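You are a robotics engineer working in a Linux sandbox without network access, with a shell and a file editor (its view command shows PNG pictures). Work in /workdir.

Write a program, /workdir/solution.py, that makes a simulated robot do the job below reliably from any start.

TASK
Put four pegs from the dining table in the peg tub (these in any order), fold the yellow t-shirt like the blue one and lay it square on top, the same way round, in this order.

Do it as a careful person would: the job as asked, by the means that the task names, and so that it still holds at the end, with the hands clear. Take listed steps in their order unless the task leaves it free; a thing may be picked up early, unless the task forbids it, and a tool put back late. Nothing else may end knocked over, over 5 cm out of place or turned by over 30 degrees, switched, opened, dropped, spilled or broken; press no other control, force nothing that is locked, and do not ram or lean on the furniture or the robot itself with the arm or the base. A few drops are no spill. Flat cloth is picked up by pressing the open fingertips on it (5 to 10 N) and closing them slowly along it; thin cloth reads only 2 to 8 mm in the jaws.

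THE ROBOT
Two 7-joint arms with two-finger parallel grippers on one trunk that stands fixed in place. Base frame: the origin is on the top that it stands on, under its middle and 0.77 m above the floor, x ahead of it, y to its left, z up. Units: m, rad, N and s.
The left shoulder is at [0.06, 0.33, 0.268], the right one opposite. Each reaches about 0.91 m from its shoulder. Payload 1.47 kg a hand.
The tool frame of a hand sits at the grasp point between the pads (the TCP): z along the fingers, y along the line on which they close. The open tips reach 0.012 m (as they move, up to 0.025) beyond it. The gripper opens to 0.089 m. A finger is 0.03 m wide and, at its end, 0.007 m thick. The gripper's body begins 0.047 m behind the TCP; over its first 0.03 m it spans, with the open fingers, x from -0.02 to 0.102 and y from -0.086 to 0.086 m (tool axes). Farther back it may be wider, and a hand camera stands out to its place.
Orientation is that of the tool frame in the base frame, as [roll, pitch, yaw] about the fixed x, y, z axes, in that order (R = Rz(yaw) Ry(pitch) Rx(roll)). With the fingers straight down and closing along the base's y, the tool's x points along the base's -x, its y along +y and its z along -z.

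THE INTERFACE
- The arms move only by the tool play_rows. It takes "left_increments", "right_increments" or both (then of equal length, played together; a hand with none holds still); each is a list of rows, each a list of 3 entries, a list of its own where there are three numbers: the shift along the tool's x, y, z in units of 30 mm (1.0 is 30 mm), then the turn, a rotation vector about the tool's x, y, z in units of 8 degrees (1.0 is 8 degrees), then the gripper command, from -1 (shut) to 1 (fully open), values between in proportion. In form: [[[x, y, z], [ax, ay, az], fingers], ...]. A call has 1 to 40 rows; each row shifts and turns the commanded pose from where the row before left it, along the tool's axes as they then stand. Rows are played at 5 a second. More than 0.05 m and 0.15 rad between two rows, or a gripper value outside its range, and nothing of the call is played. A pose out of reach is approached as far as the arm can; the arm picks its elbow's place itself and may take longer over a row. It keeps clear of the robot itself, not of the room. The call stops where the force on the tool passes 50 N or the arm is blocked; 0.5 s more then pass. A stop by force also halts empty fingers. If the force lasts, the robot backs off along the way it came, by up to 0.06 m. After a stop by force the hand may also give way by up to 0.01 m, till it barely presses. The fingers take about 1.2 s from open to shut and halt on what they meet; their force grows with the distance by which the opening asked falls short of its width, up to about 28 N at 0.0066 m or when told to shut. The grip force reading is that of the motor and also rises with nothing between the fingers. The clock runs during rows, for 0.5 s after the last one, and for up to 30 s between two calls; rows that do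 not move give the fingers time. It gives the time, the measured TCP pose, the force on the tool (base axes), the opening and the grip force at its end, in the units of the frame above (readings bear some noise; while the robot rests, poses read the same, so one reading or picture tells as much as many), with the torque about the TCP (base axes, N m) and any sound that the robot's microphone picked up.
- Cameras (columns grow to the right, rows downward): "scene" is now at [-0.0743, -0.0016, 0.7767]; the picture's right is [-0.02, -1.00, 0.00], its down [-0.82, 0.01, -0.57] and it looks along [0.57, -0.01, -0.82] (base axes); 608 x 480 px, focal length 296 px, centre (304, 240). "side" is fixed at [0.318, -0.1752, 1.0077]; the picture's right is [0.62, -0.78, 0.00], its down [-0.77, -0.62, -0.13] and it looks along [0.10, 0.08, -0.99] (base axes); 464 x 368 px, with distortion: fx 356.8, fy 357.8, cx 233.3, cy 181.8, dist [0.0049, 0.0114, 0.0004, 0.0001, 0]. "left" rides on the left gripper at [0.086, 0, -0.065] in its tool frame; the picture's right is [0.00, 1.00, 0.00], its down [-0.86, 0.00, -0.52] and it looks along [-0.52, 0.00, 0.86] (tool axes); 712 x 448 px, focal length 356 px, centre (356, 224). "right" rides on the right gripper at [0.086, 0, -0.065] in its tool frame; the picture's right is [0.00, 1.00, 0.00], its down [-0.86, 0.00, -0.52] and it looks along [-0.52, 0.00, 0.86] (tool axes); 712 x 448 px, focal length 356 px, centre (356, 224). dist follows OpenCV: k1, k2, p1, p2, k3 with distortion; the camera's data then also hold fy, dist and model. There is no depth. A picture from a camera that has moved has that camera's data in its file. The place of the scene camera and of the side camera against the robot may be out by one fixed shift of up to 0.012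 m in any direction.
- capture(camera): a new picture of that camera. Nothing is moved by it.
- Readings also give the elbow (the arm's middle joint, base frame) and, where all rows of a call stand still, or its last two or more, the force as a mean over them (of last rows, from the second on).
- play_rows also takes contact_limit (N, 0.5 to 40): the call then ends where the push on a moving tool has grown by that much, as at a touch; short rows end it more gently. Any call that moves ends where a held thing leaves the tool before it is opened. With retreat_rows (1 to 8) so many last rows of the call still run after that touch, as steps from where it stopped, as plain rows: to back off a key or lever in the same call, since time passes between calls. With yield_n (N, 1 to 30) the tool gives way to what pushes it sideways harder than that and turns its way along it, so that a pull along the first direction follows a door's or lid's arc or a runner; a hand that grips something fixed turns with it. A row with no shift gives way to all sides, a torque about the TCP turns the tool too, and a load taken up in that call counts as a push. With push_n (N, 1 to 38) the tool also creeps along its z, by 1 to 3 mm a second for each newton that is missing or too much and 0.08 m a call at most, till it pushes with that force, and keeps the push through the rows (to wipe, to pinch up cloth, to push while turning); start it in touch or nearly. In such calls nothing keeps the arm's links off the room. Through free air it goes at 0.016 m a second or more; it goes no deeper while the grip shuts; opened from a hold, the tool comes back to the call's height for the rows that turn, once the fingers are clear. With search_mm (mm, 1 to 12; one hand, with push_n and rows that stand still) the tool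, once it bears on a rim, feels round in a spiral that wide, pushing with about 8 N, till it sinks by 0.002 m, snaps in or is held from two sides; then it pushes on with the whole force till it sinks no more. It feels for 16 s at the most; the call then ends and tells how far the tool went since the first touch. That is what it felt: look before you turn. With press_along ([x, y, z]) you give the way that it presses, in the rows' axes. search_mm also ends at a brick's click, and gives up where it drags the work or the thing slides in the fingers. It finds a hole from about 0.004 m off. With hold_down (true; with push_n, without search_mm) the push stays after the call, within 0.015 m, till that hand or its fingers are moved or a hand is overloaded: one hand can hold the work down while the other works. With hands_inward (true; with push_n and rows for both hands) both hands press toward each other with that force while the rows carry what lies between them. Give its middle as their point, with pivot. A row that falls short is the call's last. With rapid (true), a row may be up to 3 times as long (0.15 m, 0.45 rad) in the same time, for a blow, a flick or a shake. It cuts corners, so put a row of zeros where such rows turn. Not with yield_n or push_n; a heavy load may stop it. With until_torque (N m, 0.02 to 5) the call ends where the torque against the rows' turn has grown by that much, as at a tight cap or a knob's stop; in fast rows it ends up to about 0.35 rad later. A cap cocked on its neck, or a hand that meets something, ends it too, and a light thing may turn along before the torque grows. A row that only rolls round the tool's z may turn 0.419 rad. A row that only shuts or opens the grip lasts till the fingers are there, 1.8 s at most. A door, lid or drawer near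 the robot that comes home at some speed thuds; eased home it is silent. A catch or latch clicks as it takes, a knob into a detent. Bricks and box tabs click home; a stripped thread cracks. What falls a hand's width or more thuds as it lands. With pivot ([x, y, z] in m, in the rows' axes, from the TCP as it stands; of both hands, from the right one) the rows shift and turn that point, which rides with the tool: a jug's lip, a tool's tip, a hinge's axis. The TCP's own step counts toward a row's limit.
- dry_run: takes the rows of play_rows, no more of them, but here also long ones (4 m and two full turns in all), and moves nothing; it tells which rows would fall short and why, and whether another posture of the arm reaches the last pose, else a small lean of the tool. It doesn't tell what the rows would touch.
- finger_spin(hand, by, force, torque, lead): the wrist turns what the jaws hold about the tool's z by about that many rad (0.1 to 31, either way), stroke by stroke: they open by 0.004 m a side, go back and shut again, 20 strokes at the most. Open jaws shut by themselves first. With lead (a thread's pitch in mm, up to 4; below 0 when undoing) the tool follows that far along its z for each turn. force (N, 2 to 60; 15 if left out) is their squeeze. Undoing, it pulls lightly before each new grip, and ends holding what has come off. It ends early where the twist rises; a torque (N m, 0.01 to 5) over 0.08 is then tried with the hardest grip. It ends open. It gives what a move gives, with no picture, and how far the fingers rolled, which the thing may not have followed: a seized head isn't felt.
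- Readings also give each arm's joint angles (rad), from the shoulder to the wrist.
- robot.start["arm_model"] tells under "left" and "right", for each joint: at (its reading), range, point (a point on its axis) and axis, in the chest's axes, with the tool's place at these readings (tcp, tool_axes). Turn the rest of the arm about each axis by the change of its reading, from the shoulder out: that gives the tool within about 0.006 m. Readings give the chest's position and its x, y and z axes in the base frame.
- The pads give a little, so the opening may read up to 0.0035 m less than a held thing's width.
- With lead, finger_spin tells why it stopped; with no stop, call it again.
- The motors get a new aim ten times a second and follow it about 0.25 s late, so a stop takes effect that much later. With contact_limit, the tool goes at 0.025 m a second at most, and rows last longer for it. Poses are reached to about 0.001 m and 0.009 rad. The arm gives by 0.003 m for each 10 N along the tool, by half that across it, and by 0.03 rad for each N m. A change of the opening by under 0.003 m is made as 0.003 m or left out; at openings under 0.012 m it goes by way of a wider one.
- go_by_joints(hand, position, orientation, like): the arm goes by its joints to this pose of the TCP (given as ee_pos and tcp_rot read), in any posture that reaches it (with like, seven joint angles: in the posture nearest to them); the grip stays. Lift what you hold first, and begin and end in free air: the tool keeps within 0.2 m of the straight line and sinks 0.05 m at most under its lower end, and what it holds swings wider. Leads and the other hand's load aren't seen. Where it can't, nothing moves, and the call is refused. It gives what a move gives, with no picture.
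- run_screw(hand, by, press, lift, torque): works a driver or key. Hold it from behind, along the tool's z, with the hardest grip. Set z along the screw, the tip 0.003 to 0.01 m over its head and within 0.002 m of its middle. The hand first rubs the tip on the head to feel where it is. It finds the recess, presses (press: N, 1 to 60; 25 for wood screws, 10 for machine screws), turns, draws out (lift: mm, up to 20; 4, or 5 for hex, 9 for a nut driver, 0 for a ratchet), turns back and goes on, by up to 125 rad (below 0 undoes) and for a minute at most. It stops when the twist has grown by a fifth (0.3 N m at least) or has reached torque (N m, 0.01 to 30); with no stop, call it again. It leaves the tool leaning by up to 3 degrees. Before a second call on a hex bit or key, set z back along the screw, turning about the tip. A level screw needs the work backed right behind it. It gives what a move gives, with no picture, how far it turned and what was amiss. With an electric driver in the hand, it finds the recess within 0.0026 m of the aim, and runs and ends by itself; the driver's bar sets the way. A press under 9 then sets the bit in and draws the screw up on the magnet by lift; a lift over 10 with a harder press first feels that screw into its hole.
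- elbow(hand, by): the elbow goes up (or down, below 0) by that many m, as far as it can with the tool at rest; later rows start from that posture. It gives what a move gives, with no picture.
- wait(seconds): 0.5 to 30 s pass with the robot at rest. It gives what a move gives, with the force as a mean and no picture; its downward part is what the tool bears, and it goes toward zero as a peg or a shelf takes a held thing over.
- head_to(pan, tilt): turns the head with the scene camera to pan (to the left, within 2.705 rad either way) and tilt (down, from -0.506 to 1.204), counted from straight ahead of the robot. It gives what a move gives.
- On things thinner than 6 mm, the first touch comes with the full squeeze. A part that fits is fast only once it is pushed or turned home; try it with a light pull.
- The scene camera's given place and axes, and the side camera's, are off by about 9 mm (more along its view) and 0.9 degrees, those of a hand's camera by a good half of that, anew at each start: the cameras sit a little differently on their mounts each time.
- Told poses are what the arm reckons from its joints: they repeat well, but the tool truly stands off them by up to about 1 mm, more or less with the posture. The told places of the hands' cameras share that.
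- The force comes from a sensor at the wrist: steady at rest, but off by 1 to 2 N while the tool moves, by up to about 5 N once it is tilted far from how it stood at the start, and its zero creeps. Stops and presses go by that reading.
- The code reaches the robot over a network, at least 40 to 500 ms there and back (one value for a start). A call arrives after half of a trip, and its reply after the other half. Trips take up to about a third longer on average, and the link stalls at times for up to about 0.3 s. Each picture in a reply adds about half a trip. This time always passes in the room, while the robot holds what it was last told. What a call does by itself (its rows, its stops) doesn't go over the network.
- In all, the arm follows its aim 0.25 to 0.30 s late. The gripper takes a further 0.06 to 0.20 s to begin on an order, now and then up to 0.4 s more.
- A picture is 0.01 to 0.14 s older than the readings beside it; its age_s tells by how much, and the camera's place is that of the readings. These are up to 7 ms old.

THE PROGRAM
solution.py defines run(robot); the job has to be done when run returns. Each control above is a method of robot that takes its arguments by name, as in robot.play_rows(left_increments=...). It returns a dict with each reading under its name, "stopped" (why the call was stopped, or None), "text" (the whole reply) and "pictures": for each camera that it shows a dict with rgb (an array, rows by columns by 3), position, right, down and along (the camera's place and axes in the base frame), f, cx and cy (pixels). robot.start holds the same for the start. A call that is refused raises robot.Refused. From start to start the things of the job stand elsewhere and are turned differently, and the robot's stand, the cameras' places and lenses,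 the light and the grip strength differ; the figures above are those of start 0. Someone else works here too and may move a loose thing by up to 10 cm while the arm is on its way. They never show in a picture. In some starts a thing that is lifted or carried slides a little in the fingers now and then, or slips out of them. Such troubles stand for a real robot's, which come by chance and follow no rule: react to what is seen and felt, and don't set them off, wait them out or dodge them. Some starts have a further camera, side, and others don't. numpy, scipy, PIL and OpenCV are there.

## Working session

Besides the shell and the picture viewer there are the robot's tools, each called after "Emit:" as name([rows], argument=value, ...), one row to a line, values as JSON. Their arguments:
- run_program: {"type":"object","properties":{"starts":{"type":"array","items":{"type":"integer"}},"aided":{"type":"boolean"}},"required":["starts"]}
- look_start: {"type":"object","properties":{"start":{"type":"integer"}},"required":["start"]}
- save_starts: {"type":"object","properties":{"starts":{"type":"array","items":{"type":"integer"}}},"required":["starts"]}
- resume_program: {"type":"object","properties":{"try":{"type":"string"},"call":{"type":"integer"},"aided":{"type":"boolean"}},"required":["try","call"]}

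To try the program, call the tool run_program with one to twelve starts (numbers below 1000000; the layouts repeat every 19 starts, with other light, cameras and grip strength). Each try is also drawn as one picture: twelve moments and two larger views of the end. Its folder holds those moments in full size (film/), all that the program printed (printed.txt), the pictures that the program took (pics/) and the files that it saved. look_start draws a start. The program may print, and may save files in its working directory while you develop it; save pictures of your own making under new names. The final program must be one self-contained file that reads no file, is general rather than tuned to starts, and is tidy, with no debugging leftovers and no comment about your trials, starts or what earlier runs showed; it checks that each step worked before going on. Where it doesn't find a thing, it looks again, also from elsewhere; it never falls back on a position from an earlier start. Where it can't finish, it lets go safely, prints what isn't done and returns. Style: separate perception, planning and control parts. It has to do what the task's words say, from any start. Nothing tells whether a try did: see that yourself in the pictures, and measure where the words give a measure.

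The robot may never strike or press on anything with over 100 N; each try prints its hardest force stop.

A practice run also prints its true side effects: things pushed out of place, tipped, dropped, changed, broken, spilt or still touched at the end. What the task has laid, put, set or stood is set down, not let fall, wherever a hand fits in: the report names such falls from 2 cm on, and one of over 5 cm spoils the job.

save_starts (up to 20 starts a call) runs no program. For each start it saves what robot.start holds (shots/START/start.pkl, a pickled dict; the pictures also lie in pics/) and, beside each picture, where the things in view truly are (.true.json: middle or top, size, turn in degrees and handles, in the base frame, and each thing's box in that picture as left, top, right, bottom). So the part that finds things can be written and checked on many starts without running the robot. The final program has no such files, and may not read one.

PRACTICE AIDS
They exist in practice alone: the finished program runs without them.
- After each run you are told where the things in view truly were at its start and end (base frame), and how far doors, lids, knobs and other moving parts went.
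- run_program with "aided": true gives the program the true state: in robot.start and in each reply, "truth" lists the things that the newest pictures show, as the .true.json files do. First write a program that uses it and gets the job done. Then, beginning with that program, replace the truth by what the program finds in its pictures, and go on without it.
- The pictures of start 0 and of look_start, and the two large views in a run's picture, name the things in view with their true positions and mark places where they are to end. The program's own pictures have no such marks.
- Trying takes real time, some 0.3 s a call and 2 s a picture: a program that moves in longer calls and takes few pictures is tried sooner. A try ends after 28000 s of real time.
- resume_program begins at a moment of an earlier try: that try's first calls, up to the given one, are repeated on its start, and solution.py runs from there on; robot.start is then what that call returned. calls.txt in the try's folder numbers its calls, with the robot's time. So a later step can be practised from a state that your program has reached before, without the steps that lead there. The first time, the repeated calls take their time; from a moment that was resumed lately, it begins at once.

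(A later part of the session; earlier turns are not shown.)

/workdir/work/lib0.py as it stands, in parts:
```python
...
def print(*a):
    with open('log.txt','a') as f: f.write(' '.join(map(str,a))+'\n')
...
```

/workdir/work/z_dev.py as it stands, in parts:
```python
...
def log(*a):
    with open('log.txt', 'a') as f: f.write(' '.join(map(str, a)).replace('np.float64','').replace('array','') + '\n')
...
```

View /workdir/work/m1.png

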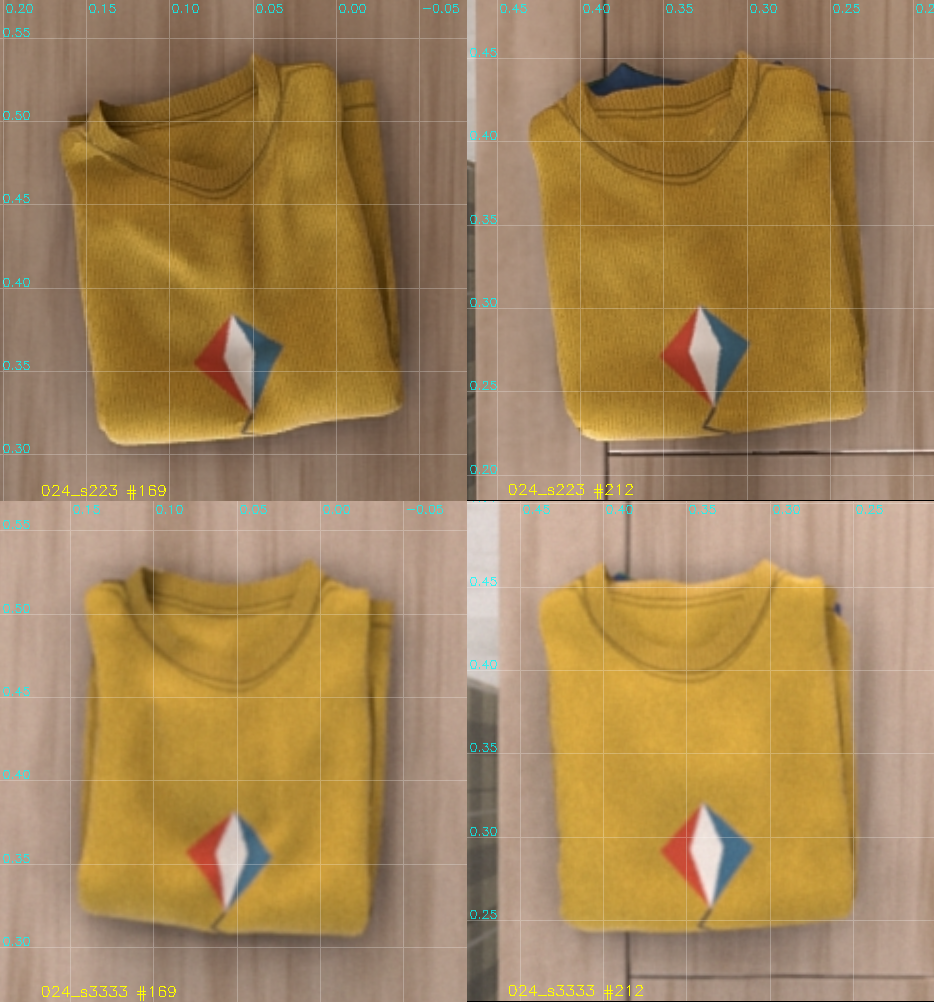

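View /workdir/runs/024_start223/film.png

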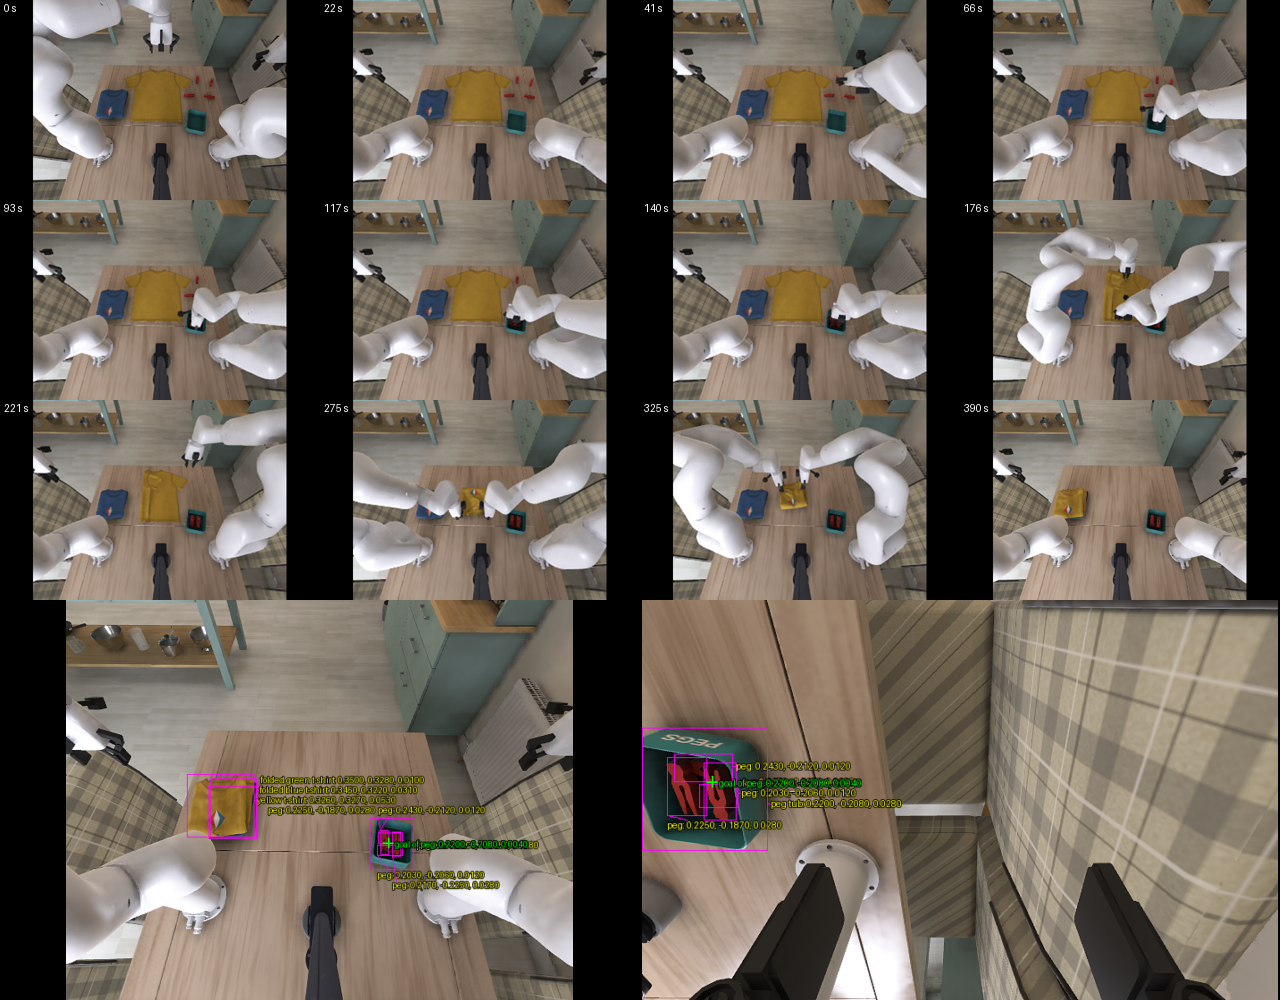

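```bash
cd /workdir; RES=0.0007 H=0.15 W=0.14 python3 work/tops.py 024 -5,-3,-1; sed -n '/STEP fold_across/,/STEP lay_on/p' runs/024_start223/log.txt | cut -c1-200 | grep -v "travel<\|profile"; grep -h -A2 "= find_folded" runs/022*/log.txt | grep truth | wc -l
```

```text
=== STEP fold_across after call 140
#142 capture left picture<look_from<look_down_on
  = find_folded ShirtBox(0.4418,0.0513 a0.7 L0.4478 W0.1831 H0.000)
#148 capture left picture<lay_over<fold_across
#149 capture right picture<lay_over<fold_across
#150 press<pinch<lay_over t=263 w=344 l[0.646 0.131 0.039] F[0. 0. 0.] g0.0403/0.2 J3,7=-0.0,1.8 r[ 0.648 -0.024  0.04 ] F[ 0. -1.  0.] g0.0403/0.1 J3,7=-0.0,1.9
#151 press<pinch<lay_over t=265 w=354 l[0.646 0.13  0.027] F[-0.  1.  6.] g0.0409/1.2 J3,7=-0.0,1.8 r[ 0.647 -0.023  0.028] F[-0. -1.  6.] g0.0409/0.8 J3,7=-0.0,1.9
#152 pinch<lay_over<fold_across t=267 w=370 l[0.626 0.128 0.028] F[-1. -0.  6.] g0.0049/18.1 J3,7=-0.0,1.8 r[ 0.628 -0.022  0.029] F[-0. -1.  7.] g0.0043/9.9 J3,7=-0.0,1.9
#153 carry<lay_over<fold_across t=273 w=430 l[0.304 0.131 0.043] F[ 0. -1.  1.] g0.0041/17.0 J3,7=0.3,2.4 r[ 0.306 -0.033  0.041] F[-0.  1.  1.] g0.0029/27.7 J3,7=0.1,2.9
#154 lay_over<fold_across<until_done t=275 w=444 l[0.26  0.13  0.048] F[ 0. -0.  0.] g0.02/0.1 J3,7=0.1,2.1 r[ 0.263 -0.033  0.048] F[-0. -0. -0.] g0.02/0.0 J3,7=0.2,2.4
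#155 rise<lay_over<fold_across t=277 w=451 l[0.26  0.131 0.165] F[-0.  0.  0.] g0.02/0.0 J3,7=0.1,2.2 r[ 0.262 -0.032  0.165] F[-0. -1. -0.] g0.02/0.1 J3,7=0.2,2.4
#160 capture left picture<look_from<look_down_on
  = find_folded ShirtBox(0.3669,0.0562 a179.6 L0.2274 W0.1897 H0.000)
=== STAGE stack_shirt after call 160
=== STEP turn_round after call 160
#162 capture left picture<look_from<look_down_on
  = find_folded ShirtBox(0.3665,0.0559 a179.5 L0.2273 W0.1896 H0.000)
#164 press<slide<turn_round t=291 w=466 l[0.366 0.056 0.032] F[-0. -0.  0.] g0.0887/0.1 J3,7=0.1,2.3
#165 press<slide<turn_round t=293 w=483 l[0.366 0.056 0.025] F[-0.  0.  2.] g0.0887/0.4 J3,7=0.1,2.3
#166 slide<turn_round<until_done t=300 w=543 l[0.421 0.056 0.022] F[ 0. -0.  4.] g0.0893/1.0 J3,7=0.6,-0.6
#167 rise<slide<turn_round t=302 w=549 l[0.42  0.057 0.15 ] F[ 0. -0.  0.] g0.0887/0.1 J3,7=0.8,-0.9
#169 capture left picture<look_from<look_down_on
  = find_folded ShirtBox(0.4249,0.0608 a6.2 L0.2273 W0.1896 H0.000)
=== STEP lay_on_pile after call 169
74
```

View /workdir/work/m1.png

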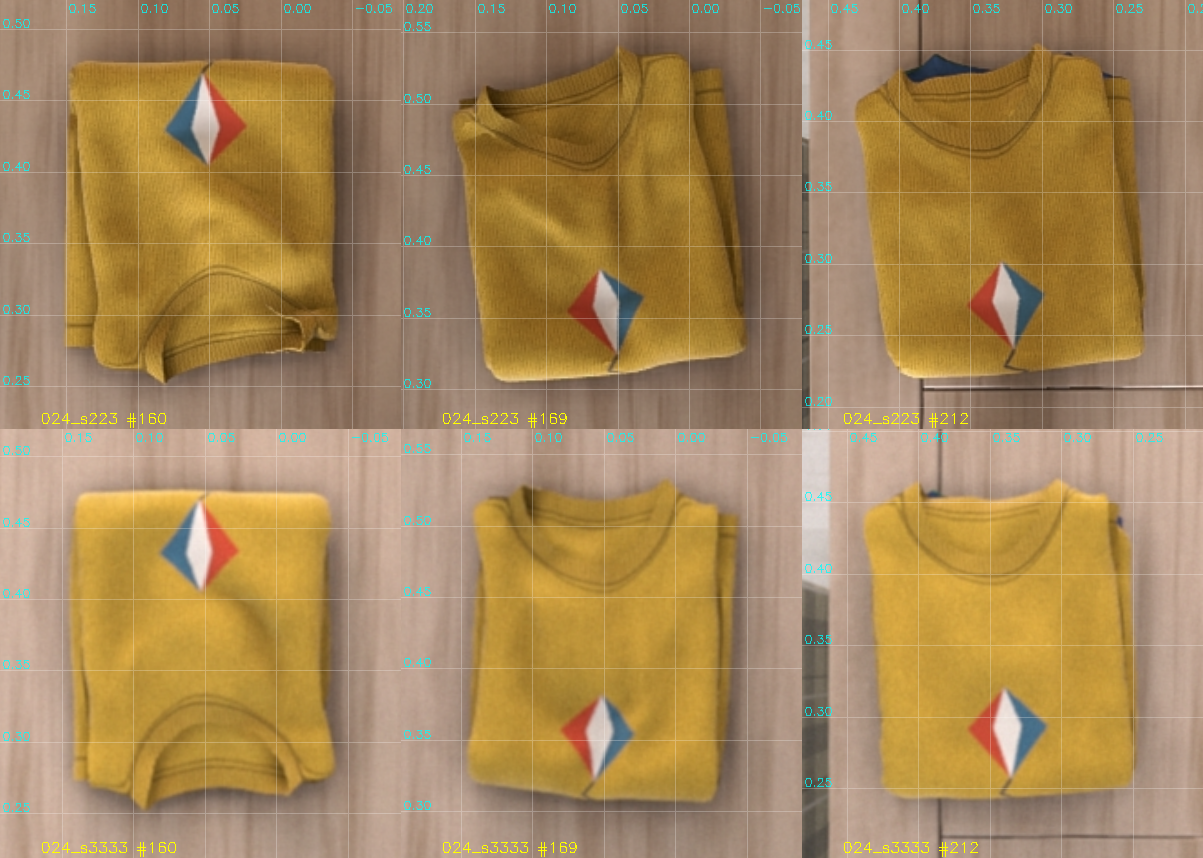

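```bash
cd /workdir; cat > work/skew.py <<'E'
import sys,glob,re,ast,numpy as np
for d in sorted(sum([glob.glob(f'/workdir/runs/{r}*') for r in sys.argv[1].split(',')],[]),key=lambda d:(d.split('/')[-1][:3],int(d.split('start')[-1]))):
    L=open(d+'/log.txt').read().split('\n'); out=[]; grips=''
    for i,l in enumerate(L):
        m=re.search(r'find_folded ShirtBox\(([-.\d]+),([-.\d]+) a([-.\d]+) L([.\d]+) W([.\d]+)',l)
        if m and 'truth' in L[i+2]:
            x,y,a,Ln,W=map(float,m.groups()); t=ast.literal_eval(L[i+2].split('truth ')[1]); a=np.radians(a)
            n=np.array(t['neck'][:2])-[x,y]; out.append((round(1000*(n@[-np.sin(a),np.cos(a)])),round(1000*W),round(1000*Ln)))
        if 'lay_over<fold_across' in l and l.split()[1].startswith(('pinch','carry')): grips+=' '.join(re.findall(r'g([.\d]+/[.\d]+)',l))+' | '
    v=[l for l in L if 'variant' in l]
    print(d.split('/')[-1].ljust(16),[o for k,o in enumerate(out) if k in(0,1,3,len(out)-1)],grips,v[0][-40:] if v else '')
E
python3 work/skew.py 022;  RES=0.0008 H=0.135 W=0.12 COLS=6 python3 work/tops.py 022 -5
```

```text
022_start19      [(1, 184, 442), (7, 184, 221), (11, 184, 222), (5, 185, 225)] 0.006/8.5 0.006/8.0 | 0.004/28.2 0.0036/28.7 |  start 13 variant PAT=10
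022_start22      [(-6, 183, 442), (4, 185, 217), (1, 185, 217), (2, 184, 219)] 0.0047/27.7 0.0031/27.9 | 0.0043/28.0 0.0028/28.1 |  start 5 variant NPAT=3
022_start23      [(-3, 186, 444), (-2, 188, 220), (0, 189, 221), (1, 190, 228)] 0.0044/25.4 0.0044/21.4 | 0.004/28.5 0.0036/27.9 |  start 4 variant SPREAD2=0.003
022_start24      [(-3, 182, 446), (10, 186, 218), (10, 187, 218), (8, 188, 228)] 0.0044/22.7 0.0044/7.7 | 0.0039/22.7 0.0039/6.7 |  start 1 variant LAG=3
022_start26      [(1, 185, 444), (5, 190, 226), (6, 189, 225), (6, 190, 226)] 0.0067/6.3 0.0067/8.1 | 0.0059/4.1 0.0059/6.5 |  start 18 variant PAT=4
022_start28      [(-7, 184, 446), (-2, 185, 214), (-5, 187, 216), (-3, 187, 225)] 0.004/21.5 0.0044/8.1 | 0.0036/27.6 0.0036/6.4 |  start 14 variant LAND=-0.003
022_start31      [(-8, 185, 449), (2, 195, 223), (3, 196, 225), (0, 198, 226)] 0.0048/13.6 0.0048/13.3 | 0.0041/21.8 0.0037/21.9 |  start 14 variant LAND=-0.003
022_start33      [(3, 181, 444), (-8, 185, 216), (-8, 186, 216), (-70, 198, 243)] 0.0056/6.1 0.0036/26.6 | 0.0052/5.0 0.0036/27.7 |  start 5 variant NPAT=3
022_start35      [(3, 183, 446), (-9, 189, 216), (-7, 188, 218), (-6, 194, 226)] 0.004/19.2 0.0052/4.6 | 0.004/21.0 0.0052/4.2 |  tart 7 variant SPREAD2=0.003;LAND=-0.003
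022_start37      [(2, 183, 442), (5, 186, 221), (3, 187, 219), (4, 186, 222)] 0.0035/27.1 0.0051/6.4 | 0.0035/28.2 0.0047/6.3 |  start 1 variant LAG=3
022_start39      [(2, 180, 444), (-8, 182, 219), (-9, 184, 217), (-7, 181, 225)] 0.0059/7.4 0.0044/28.0 | 0.004/27.6 0.004/28.4 |  start 5 variant NPAT=3
022_start44      [(2, 183, 447), (13, 187, 219), (12, 187, 222), (7, 187, 225)] 0.0044/15.3 0.0048/5.7 | 0.0035/22.8 0.004/3.8 |  start 9 variant LAND=-0.003
```

View /workdir/work/m1.png

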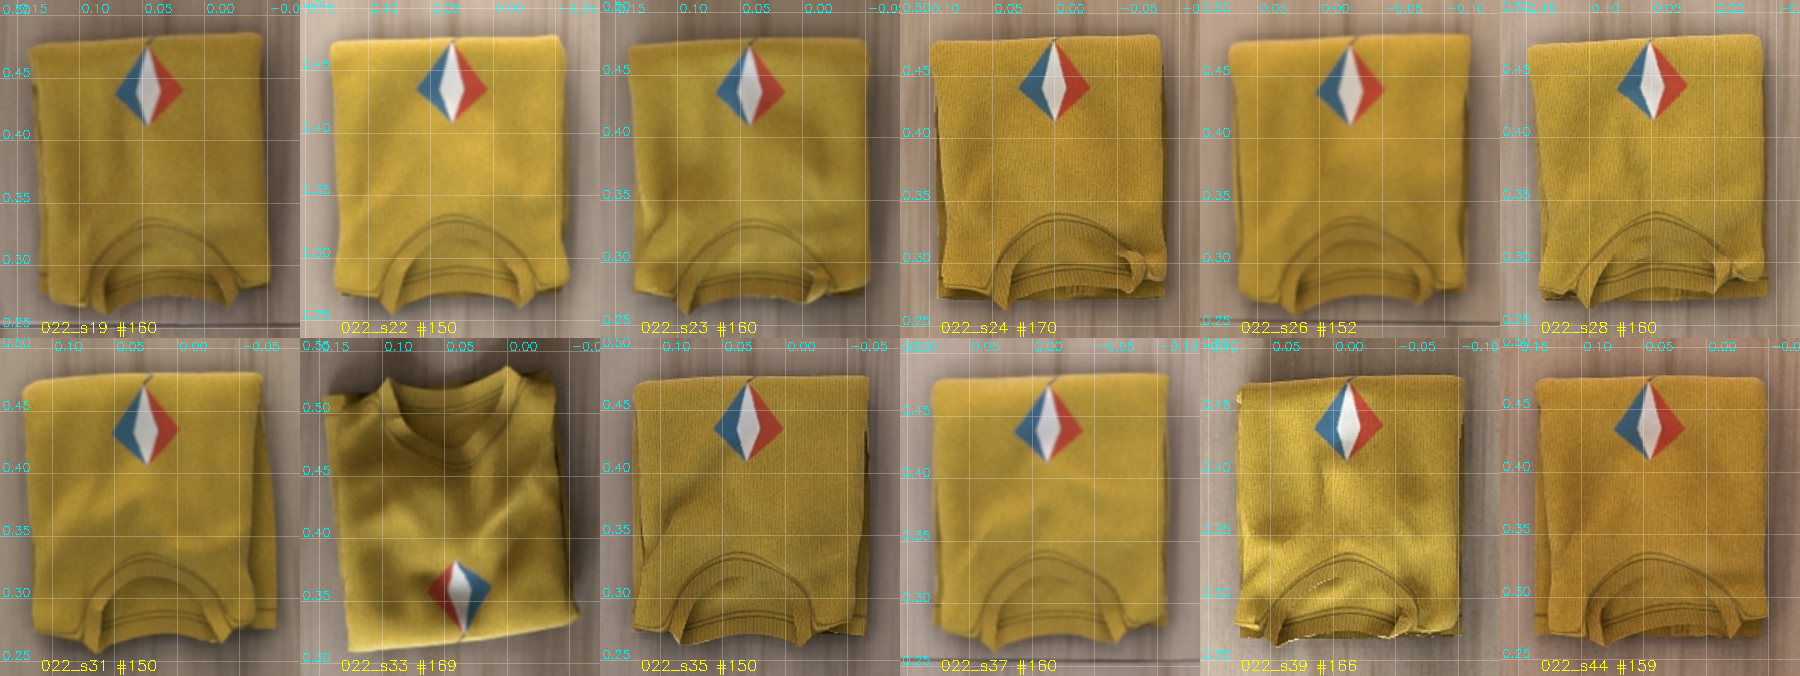

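```bash
cd /workdir; cat > work/skew2.py <<'E'
import sys,glob,re,ast,numpy as np
for d in sorted(sum([glob.glob(f'/workdir/runs/{r}*') for r in sys.argv[1].split(',')],[]),key=lambda d:(d.split('/')[-1][:3],int(d.split('start')[-1]))):
    L=open(d+'/log.txt').read().split('\n'); out=[]
    for i,l in enumerate(L):
        m=re.search(r'find_folded ShirtBox\(([-.\d]+),([-.\d]+) a([-.\d]+) L([.\d]+) W([.\d]+)',l)
        if m and 'truth' in L[i+2]:
            out.append((list(map(float,m.groups())),ast.literal_eval(L[i+2].split('truth ')[1])))
    if len(out)<2 or out[0][0][3]<0.4: continue
    (x,y,a,Ln,W),t0=out[0]; t1=out[1][1]; a=np.radians(a); al=np.array([np.cos(a),np.sin(a)]); ac=np.array([-np.sin(a),np.cos(a)])
    h0=np.mean(t0['own_corners'][:2],0)[:2]; h1=np.mean(t1['own_corners'][:2],0)[:2]
    n0=np.array(t0['neck'][:2]); n1=np.array(t1['neck'][:2])
    print(d.split('/')[-1].ljust(16),f'draw {max(0.27-(x-Ln/2),0)*1000:.0f} hem moved {1000*(h1-h0)@al:.0f} sideways {1000*(h1-h0)@ac:.0f}  neck sideways {1000*(n1-n0)@ac:.0f}  angle {np.degrees(a):.1f} neck-hem along {1000*(n1-h1)@al:.0f}')
E
python3 work/skew2.py 022,021,020,019,018,017,016,015
```

```text
020_start20      draw 100 hem moved 98 sideways 1  neck sideways -10  angle -0.8 neck-hem along -3
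020_start32      draw 101 hem moved 97 sideways -4  neck sideways -5  angle 0.4 neck-hem along -4
022_start19      draw 0 hem moved 3 sideways -3  neck sideways -11  angle 1.3 neck-hem along -8
022_start22      draw 51 hem moved 47 sideways 2  neck sideways 1  angle 0.8 neck-hem along -1
022_start23      draw 51 hem moved 49 sideways -2  neck sideways 1  angle 0.6 neck-hem along -6
022_start24      draw 49 hem moved 46 sideways 0  neck sideways -9  angle 1.5 neck-hem along 5
022_start26      draw 0 hem moved 3 sideways 1  neck sideways -8  angle 0.3 neck-hem along -7
022_start28      draw 48 hem moved 44 sideways 1  neck sideways 7  angle 1.9 neck-hem along 5
022_start31      draw 51 hem moved 52 sideways -13  neck sideways -9  angle 0.9 neck-hem along -7
022_start33      draw 52 hem moved 51 sideways -1  neck sideways 4  angle 1.5 neck-hem along -3
022_start35      draw 53 hem moved 50 sideways 1  neck sideways 4  angle -0.1 neck-hem along -6
022_start37      draw 0 hem moved 4 sideways 1  neck sideways -8  angle 0.2 neck-hem along -9
022_start39      draw 98 hem moved 94 sideways -4  neck sideways 3  angle -0.1 neck-hem along -0
022_start44      draw 51 hem moved 46 sideways 7  neck sideways -9  angle 0.5 neck-hem along 3
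```

```bash
cd /workdir; for s in 8191 424242; do echo "## $s"; grep -E "= (loose_pegs|find_pegs|find_tub)|TROUBLE|!!" runs/023_start$s/log.txt | sed 's/ W0.0200 H0.016//g; s/ L0.1300 W0.1100 H0.055//g' | cut -c1-200; done; grep -h "out " runs/024*/log.txt | tail -20 | cut -c1-120
```

```text
## 8191
  = find_tub Box(0.3351,-0.2060 a1.9)
  = find_tub Box(0.3373,-0.2068 a2.0)
  = find_pegs [Box(0.4151,-0.3157 a94.0 L0.0696), Box(0.4553,-0.2852 a83.1 L0.0697), Box(0.6285,-0.2437 a47.7 L0.0695), Box(0.6310,-0.3285 a90.2 L0.0690)]
  = find_tub Box(0.3344,-0.2051 a1.7)
  = find_pegs [Box(0.4128,-0.3141 a94.4 L0.0707), Box(0.4502,-0.2838 a87.2 L0.0702)]
  = loose_pegs [Box(0.4128,-0.3141 a94.4 L0.0707), Box(0.4502,-0.2838 a87.2 L0.0702), Box(0.6285,-0.2437 a47.7 L0.0695), Box(0.6310,-0.3285 a90.2 L0.0690)]
  = find_tub None
  = find_pegs [Box(0.4144,-0.3135 a94.8 L0.0736), Box(0.4556,-0.2849 a80.4 L0.0728), Box(0.6059,-0.2583 a59.0 L0.0409)]
  = find_tub Box(0.3362,-0.2105 a1.5)
   !! stopped in row 14 (right hand): the force on the tool changed by as much as was asked; the commanded pose now lies on the row's line, as far along as the tool got
  = find_tub None
  = find_pegs [Box(0.4558,-0.2886 a83.3 L0.0740), Box(0.6059,-0.2642 a113.7 L0.0345), Box(0.6278,-0.3319 a97.5 L0.0773)]
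  = find_tub Box(0.3350,-0.2106 a1.6)
   !! stopped in row 14 (right hand): the force on the tool changed by as much as was asked; the commanded pose now lies on the row's line, as far along as the tool got
  = find_tub None
  = find_pegs [Box(0.6274,-0.2479 a48.2 L0.0735), Box(0.6316,-0.3312 a87.5 L0.0784)]
  = find_tub Box(0.3325,-0.2051 a1.3)
   !! stopped in row 12 (right hand): the force on the tool changed by as much as was asked; the commanded pose now lies on the row's line, as far along as the tool got
  = find_tub None
  = find_pegs [Box(0.6330,-0.3280 a89.6 L0.0740)]
  = find_tub None
  = find_pegs [Box(0.6316,-0.3337 a89.0 L0.0736)]
  = find_tub Box(0.3322,-0.2075 a2.2)
   !! stopped in row 12 (right hand): the force on the tool changed by as much as was asked; the commanded pose now lies on the row's line, as far along as the tool got
  = find_tub Box(0.3374,-0.2070 a1.8)
  = find_pegs []
  = find_tub Box(0.3344,-0.2052 a1.8)
  = find_pegs []
  = loose_pegs []
## 424242
  = find_tub Box(0.3392,-0.2151 a9.5)
  = find_tub Box(0.3404,-0.2139 a9.7)
  = find_pegs [Box(0.3617,-0.3437 a84.1 L0.0713), Box(0.4301,-0.3512 a96.0 L0.0712), Box(0.4716,-0.2514 a136.2 L0.0694), Box(0.5093,-0.3642 a96.0 L0.0721)]
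  = find_tub Box(0.3373,-0.2146 a10.0)
  = find_pegs [Box(0.3592,-0.3446 a83.8 L0.0726), Box(0.4275,-0.3523 a95.5 L0.0727), Box(0.4499,-0.2381 a106.3 L0.0304)]
  = loose_pegs [Box(0.5093,-0.3642 a96.0 L0.0721), Box(0.3592,-0.3446 a83.8 L0.0726), Box(0.4275,-0.3523 a95.5 L0.0727), Box(0.4716,-0.2514 a136.2 L0.0694)]
  = find_tub None
  = find_pegs [Box(0.3639,-0.3425 a90.2 L0.0750), Box(0.4309,-0.3500 a98.5 L0.0755), Box(0.4731,-0.2512 a128.4 L0.0798), Box(0.5099,-0.3628 a96.3 L0.0735)]
  = find_tub Box(0.3396,-0.2169 a9.4)
   !! stopped in row 14 (right hand): the force on the tool changed by as much as was asked; the commanded pose now lies on the row's line, as far along as the tool got
  = find_tub None
  = find_pegs [Box(0.3612,-0.3459 a84.5 L0.0734), Box(0.4294,-0.3533 a97.8 L0.0744)]
  = find_tub Box(0.3385,-0.2171 a9.9)
   !! stopped in row 14 (right hand): the force on the tool changed by as much as was asked; the commanded pose now lies on the row's line, as far along as the tool got
  = find_tub None
  = find_pegs [Box(0.4301,-0.3501 a96.4 L0.0740), Box(0.4478,-0.2335 a85.0 L0.0360), Box(0.4913,-0.2706 a66.6 L0.0302)]
  = find_tub Box(0.3369,-0.2134 a9.4)
   !! stopped in row 12 (right hand): the force on the tool changed by as much as was asked; the commanded pose now lies on the row's line, as far along as the tool got
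  = find_tub Box(0.3270,-0.1978 a-9.4)
  = find_pegs [Box(0.4705,-0.2498 a136.2 L0.0743)]
  = find_tub Box(0.3365,-0.2137 a8.6)
  = find_tub Box(0.3371,-0.2153 a10.0)
   !! stopped in row 12 (right hand): the force on the tool changed by as much as was asked; the commanded pose now lies on the row's line, as far along as the tool got
  = find_tub Box(0.3403,-0.2141 a9.8)
  = find_pegs []
  = find_tub Box(0.3373,-0.2146 a9.9)
  = find_pegs []
  = loose_pegs []
    profile [92 92 93 93 92 91 91 89] [165 165 165 166 226 260 260 174] out 0.094
    profile [93 92 92 92 92 92 92 89] [168 168 168 168 225 259 259 173] out 0.093
    profile [92 92 92 93 92 92 91 89] [93 93 93 93 93 91 91 90] out 0.002
    profile [92 93 92 93 92 91 91 89] [92 92 93 92 92 91 90 89] out 0.001
    profile [94 94 95 96 95 97 97 91] [93 94 95 95 96 96 95 95] out 0.002
    profile [95 95 95 96 95 96 97 90] [93 95 95 95 95 95 96 95] out 0.003
    profile [94 94 95 96 96 97 99 92] [92 94 95 95 96 96 95 95] out 0.005
    profile [94 94 95 96 96 97 99 93] [92 94 95 95 95 96 95 95] out 0.005
    profile [91 93 94 95 95 95 98 94] [90 94 95 95 95 97 97 92] out 0.004
    profile [165 165 165 165 223 257 257 174] [140 164 164 165 224 258 258 173] out 0.094
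    profile [79 90 91 89 89 87 86 84] [164 164 165 165 225 257 257 174] out 0.093
    profile [91 91 90 90 89 87 86 85] [163 163 164 164 224 257 257 173] out 0.093
    profile [92 90 90 89 89 87 86 84] [166 166 166 166 225 257 257 170] out 0.093
    profile [91 90 91 90 89 87 86 85] [89 91 91 90 90 90 90 89] out 0.004
    profile [89 90 90 89 89 88 87 86] [89 91 90 90 89 88 87 86] out 0.002
    profile [92 91 91 91 91 89 93 93] [89 91 92 92 91 91 90 90] out 0.003
    profile [92 92 91 91 91 90 93 93] [89 91 93 92 91 90 91 91] out 0.003
    profile [90 91 91 91 91 91 96 95] [88 91 91 91 91 91 91 91] out 0.005
    profile [90 91 91 91 91 91 95 95] [88 90 92 91 91 91 92 91] out 0.005
    profile [92 91 91 91 91 91 94 94] [88 90 91 92 91 93 93 86] out 0.003
```

```bash
cd /workdir; python3 - <<'E'
import random
random.seed(5)
for lays in ([0,1,2,4,5,7,9,10,11,12,15,16],[3,6,13,17,18,0,1,2,4,5,14,8],[7,9,10,11,12,15,16,3,6,13,17,18]):
    print([19*random.randrange(100,50000)+l for l in lays])
E
```

```text
[777518, 319961, 925549, 448328, 861636, 923198, 813798, 661894, 38011, 581697, 312014, 810005]
[66465, 197207, 142874, 464852, 585978, 308921, 476008, 678967, 128862, 716552, 312374, 18229]
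[912349, 271766, 510122, 349915, 228620, 486833, 200637, 91469, 174692, 771337, 770752, 555806]
```

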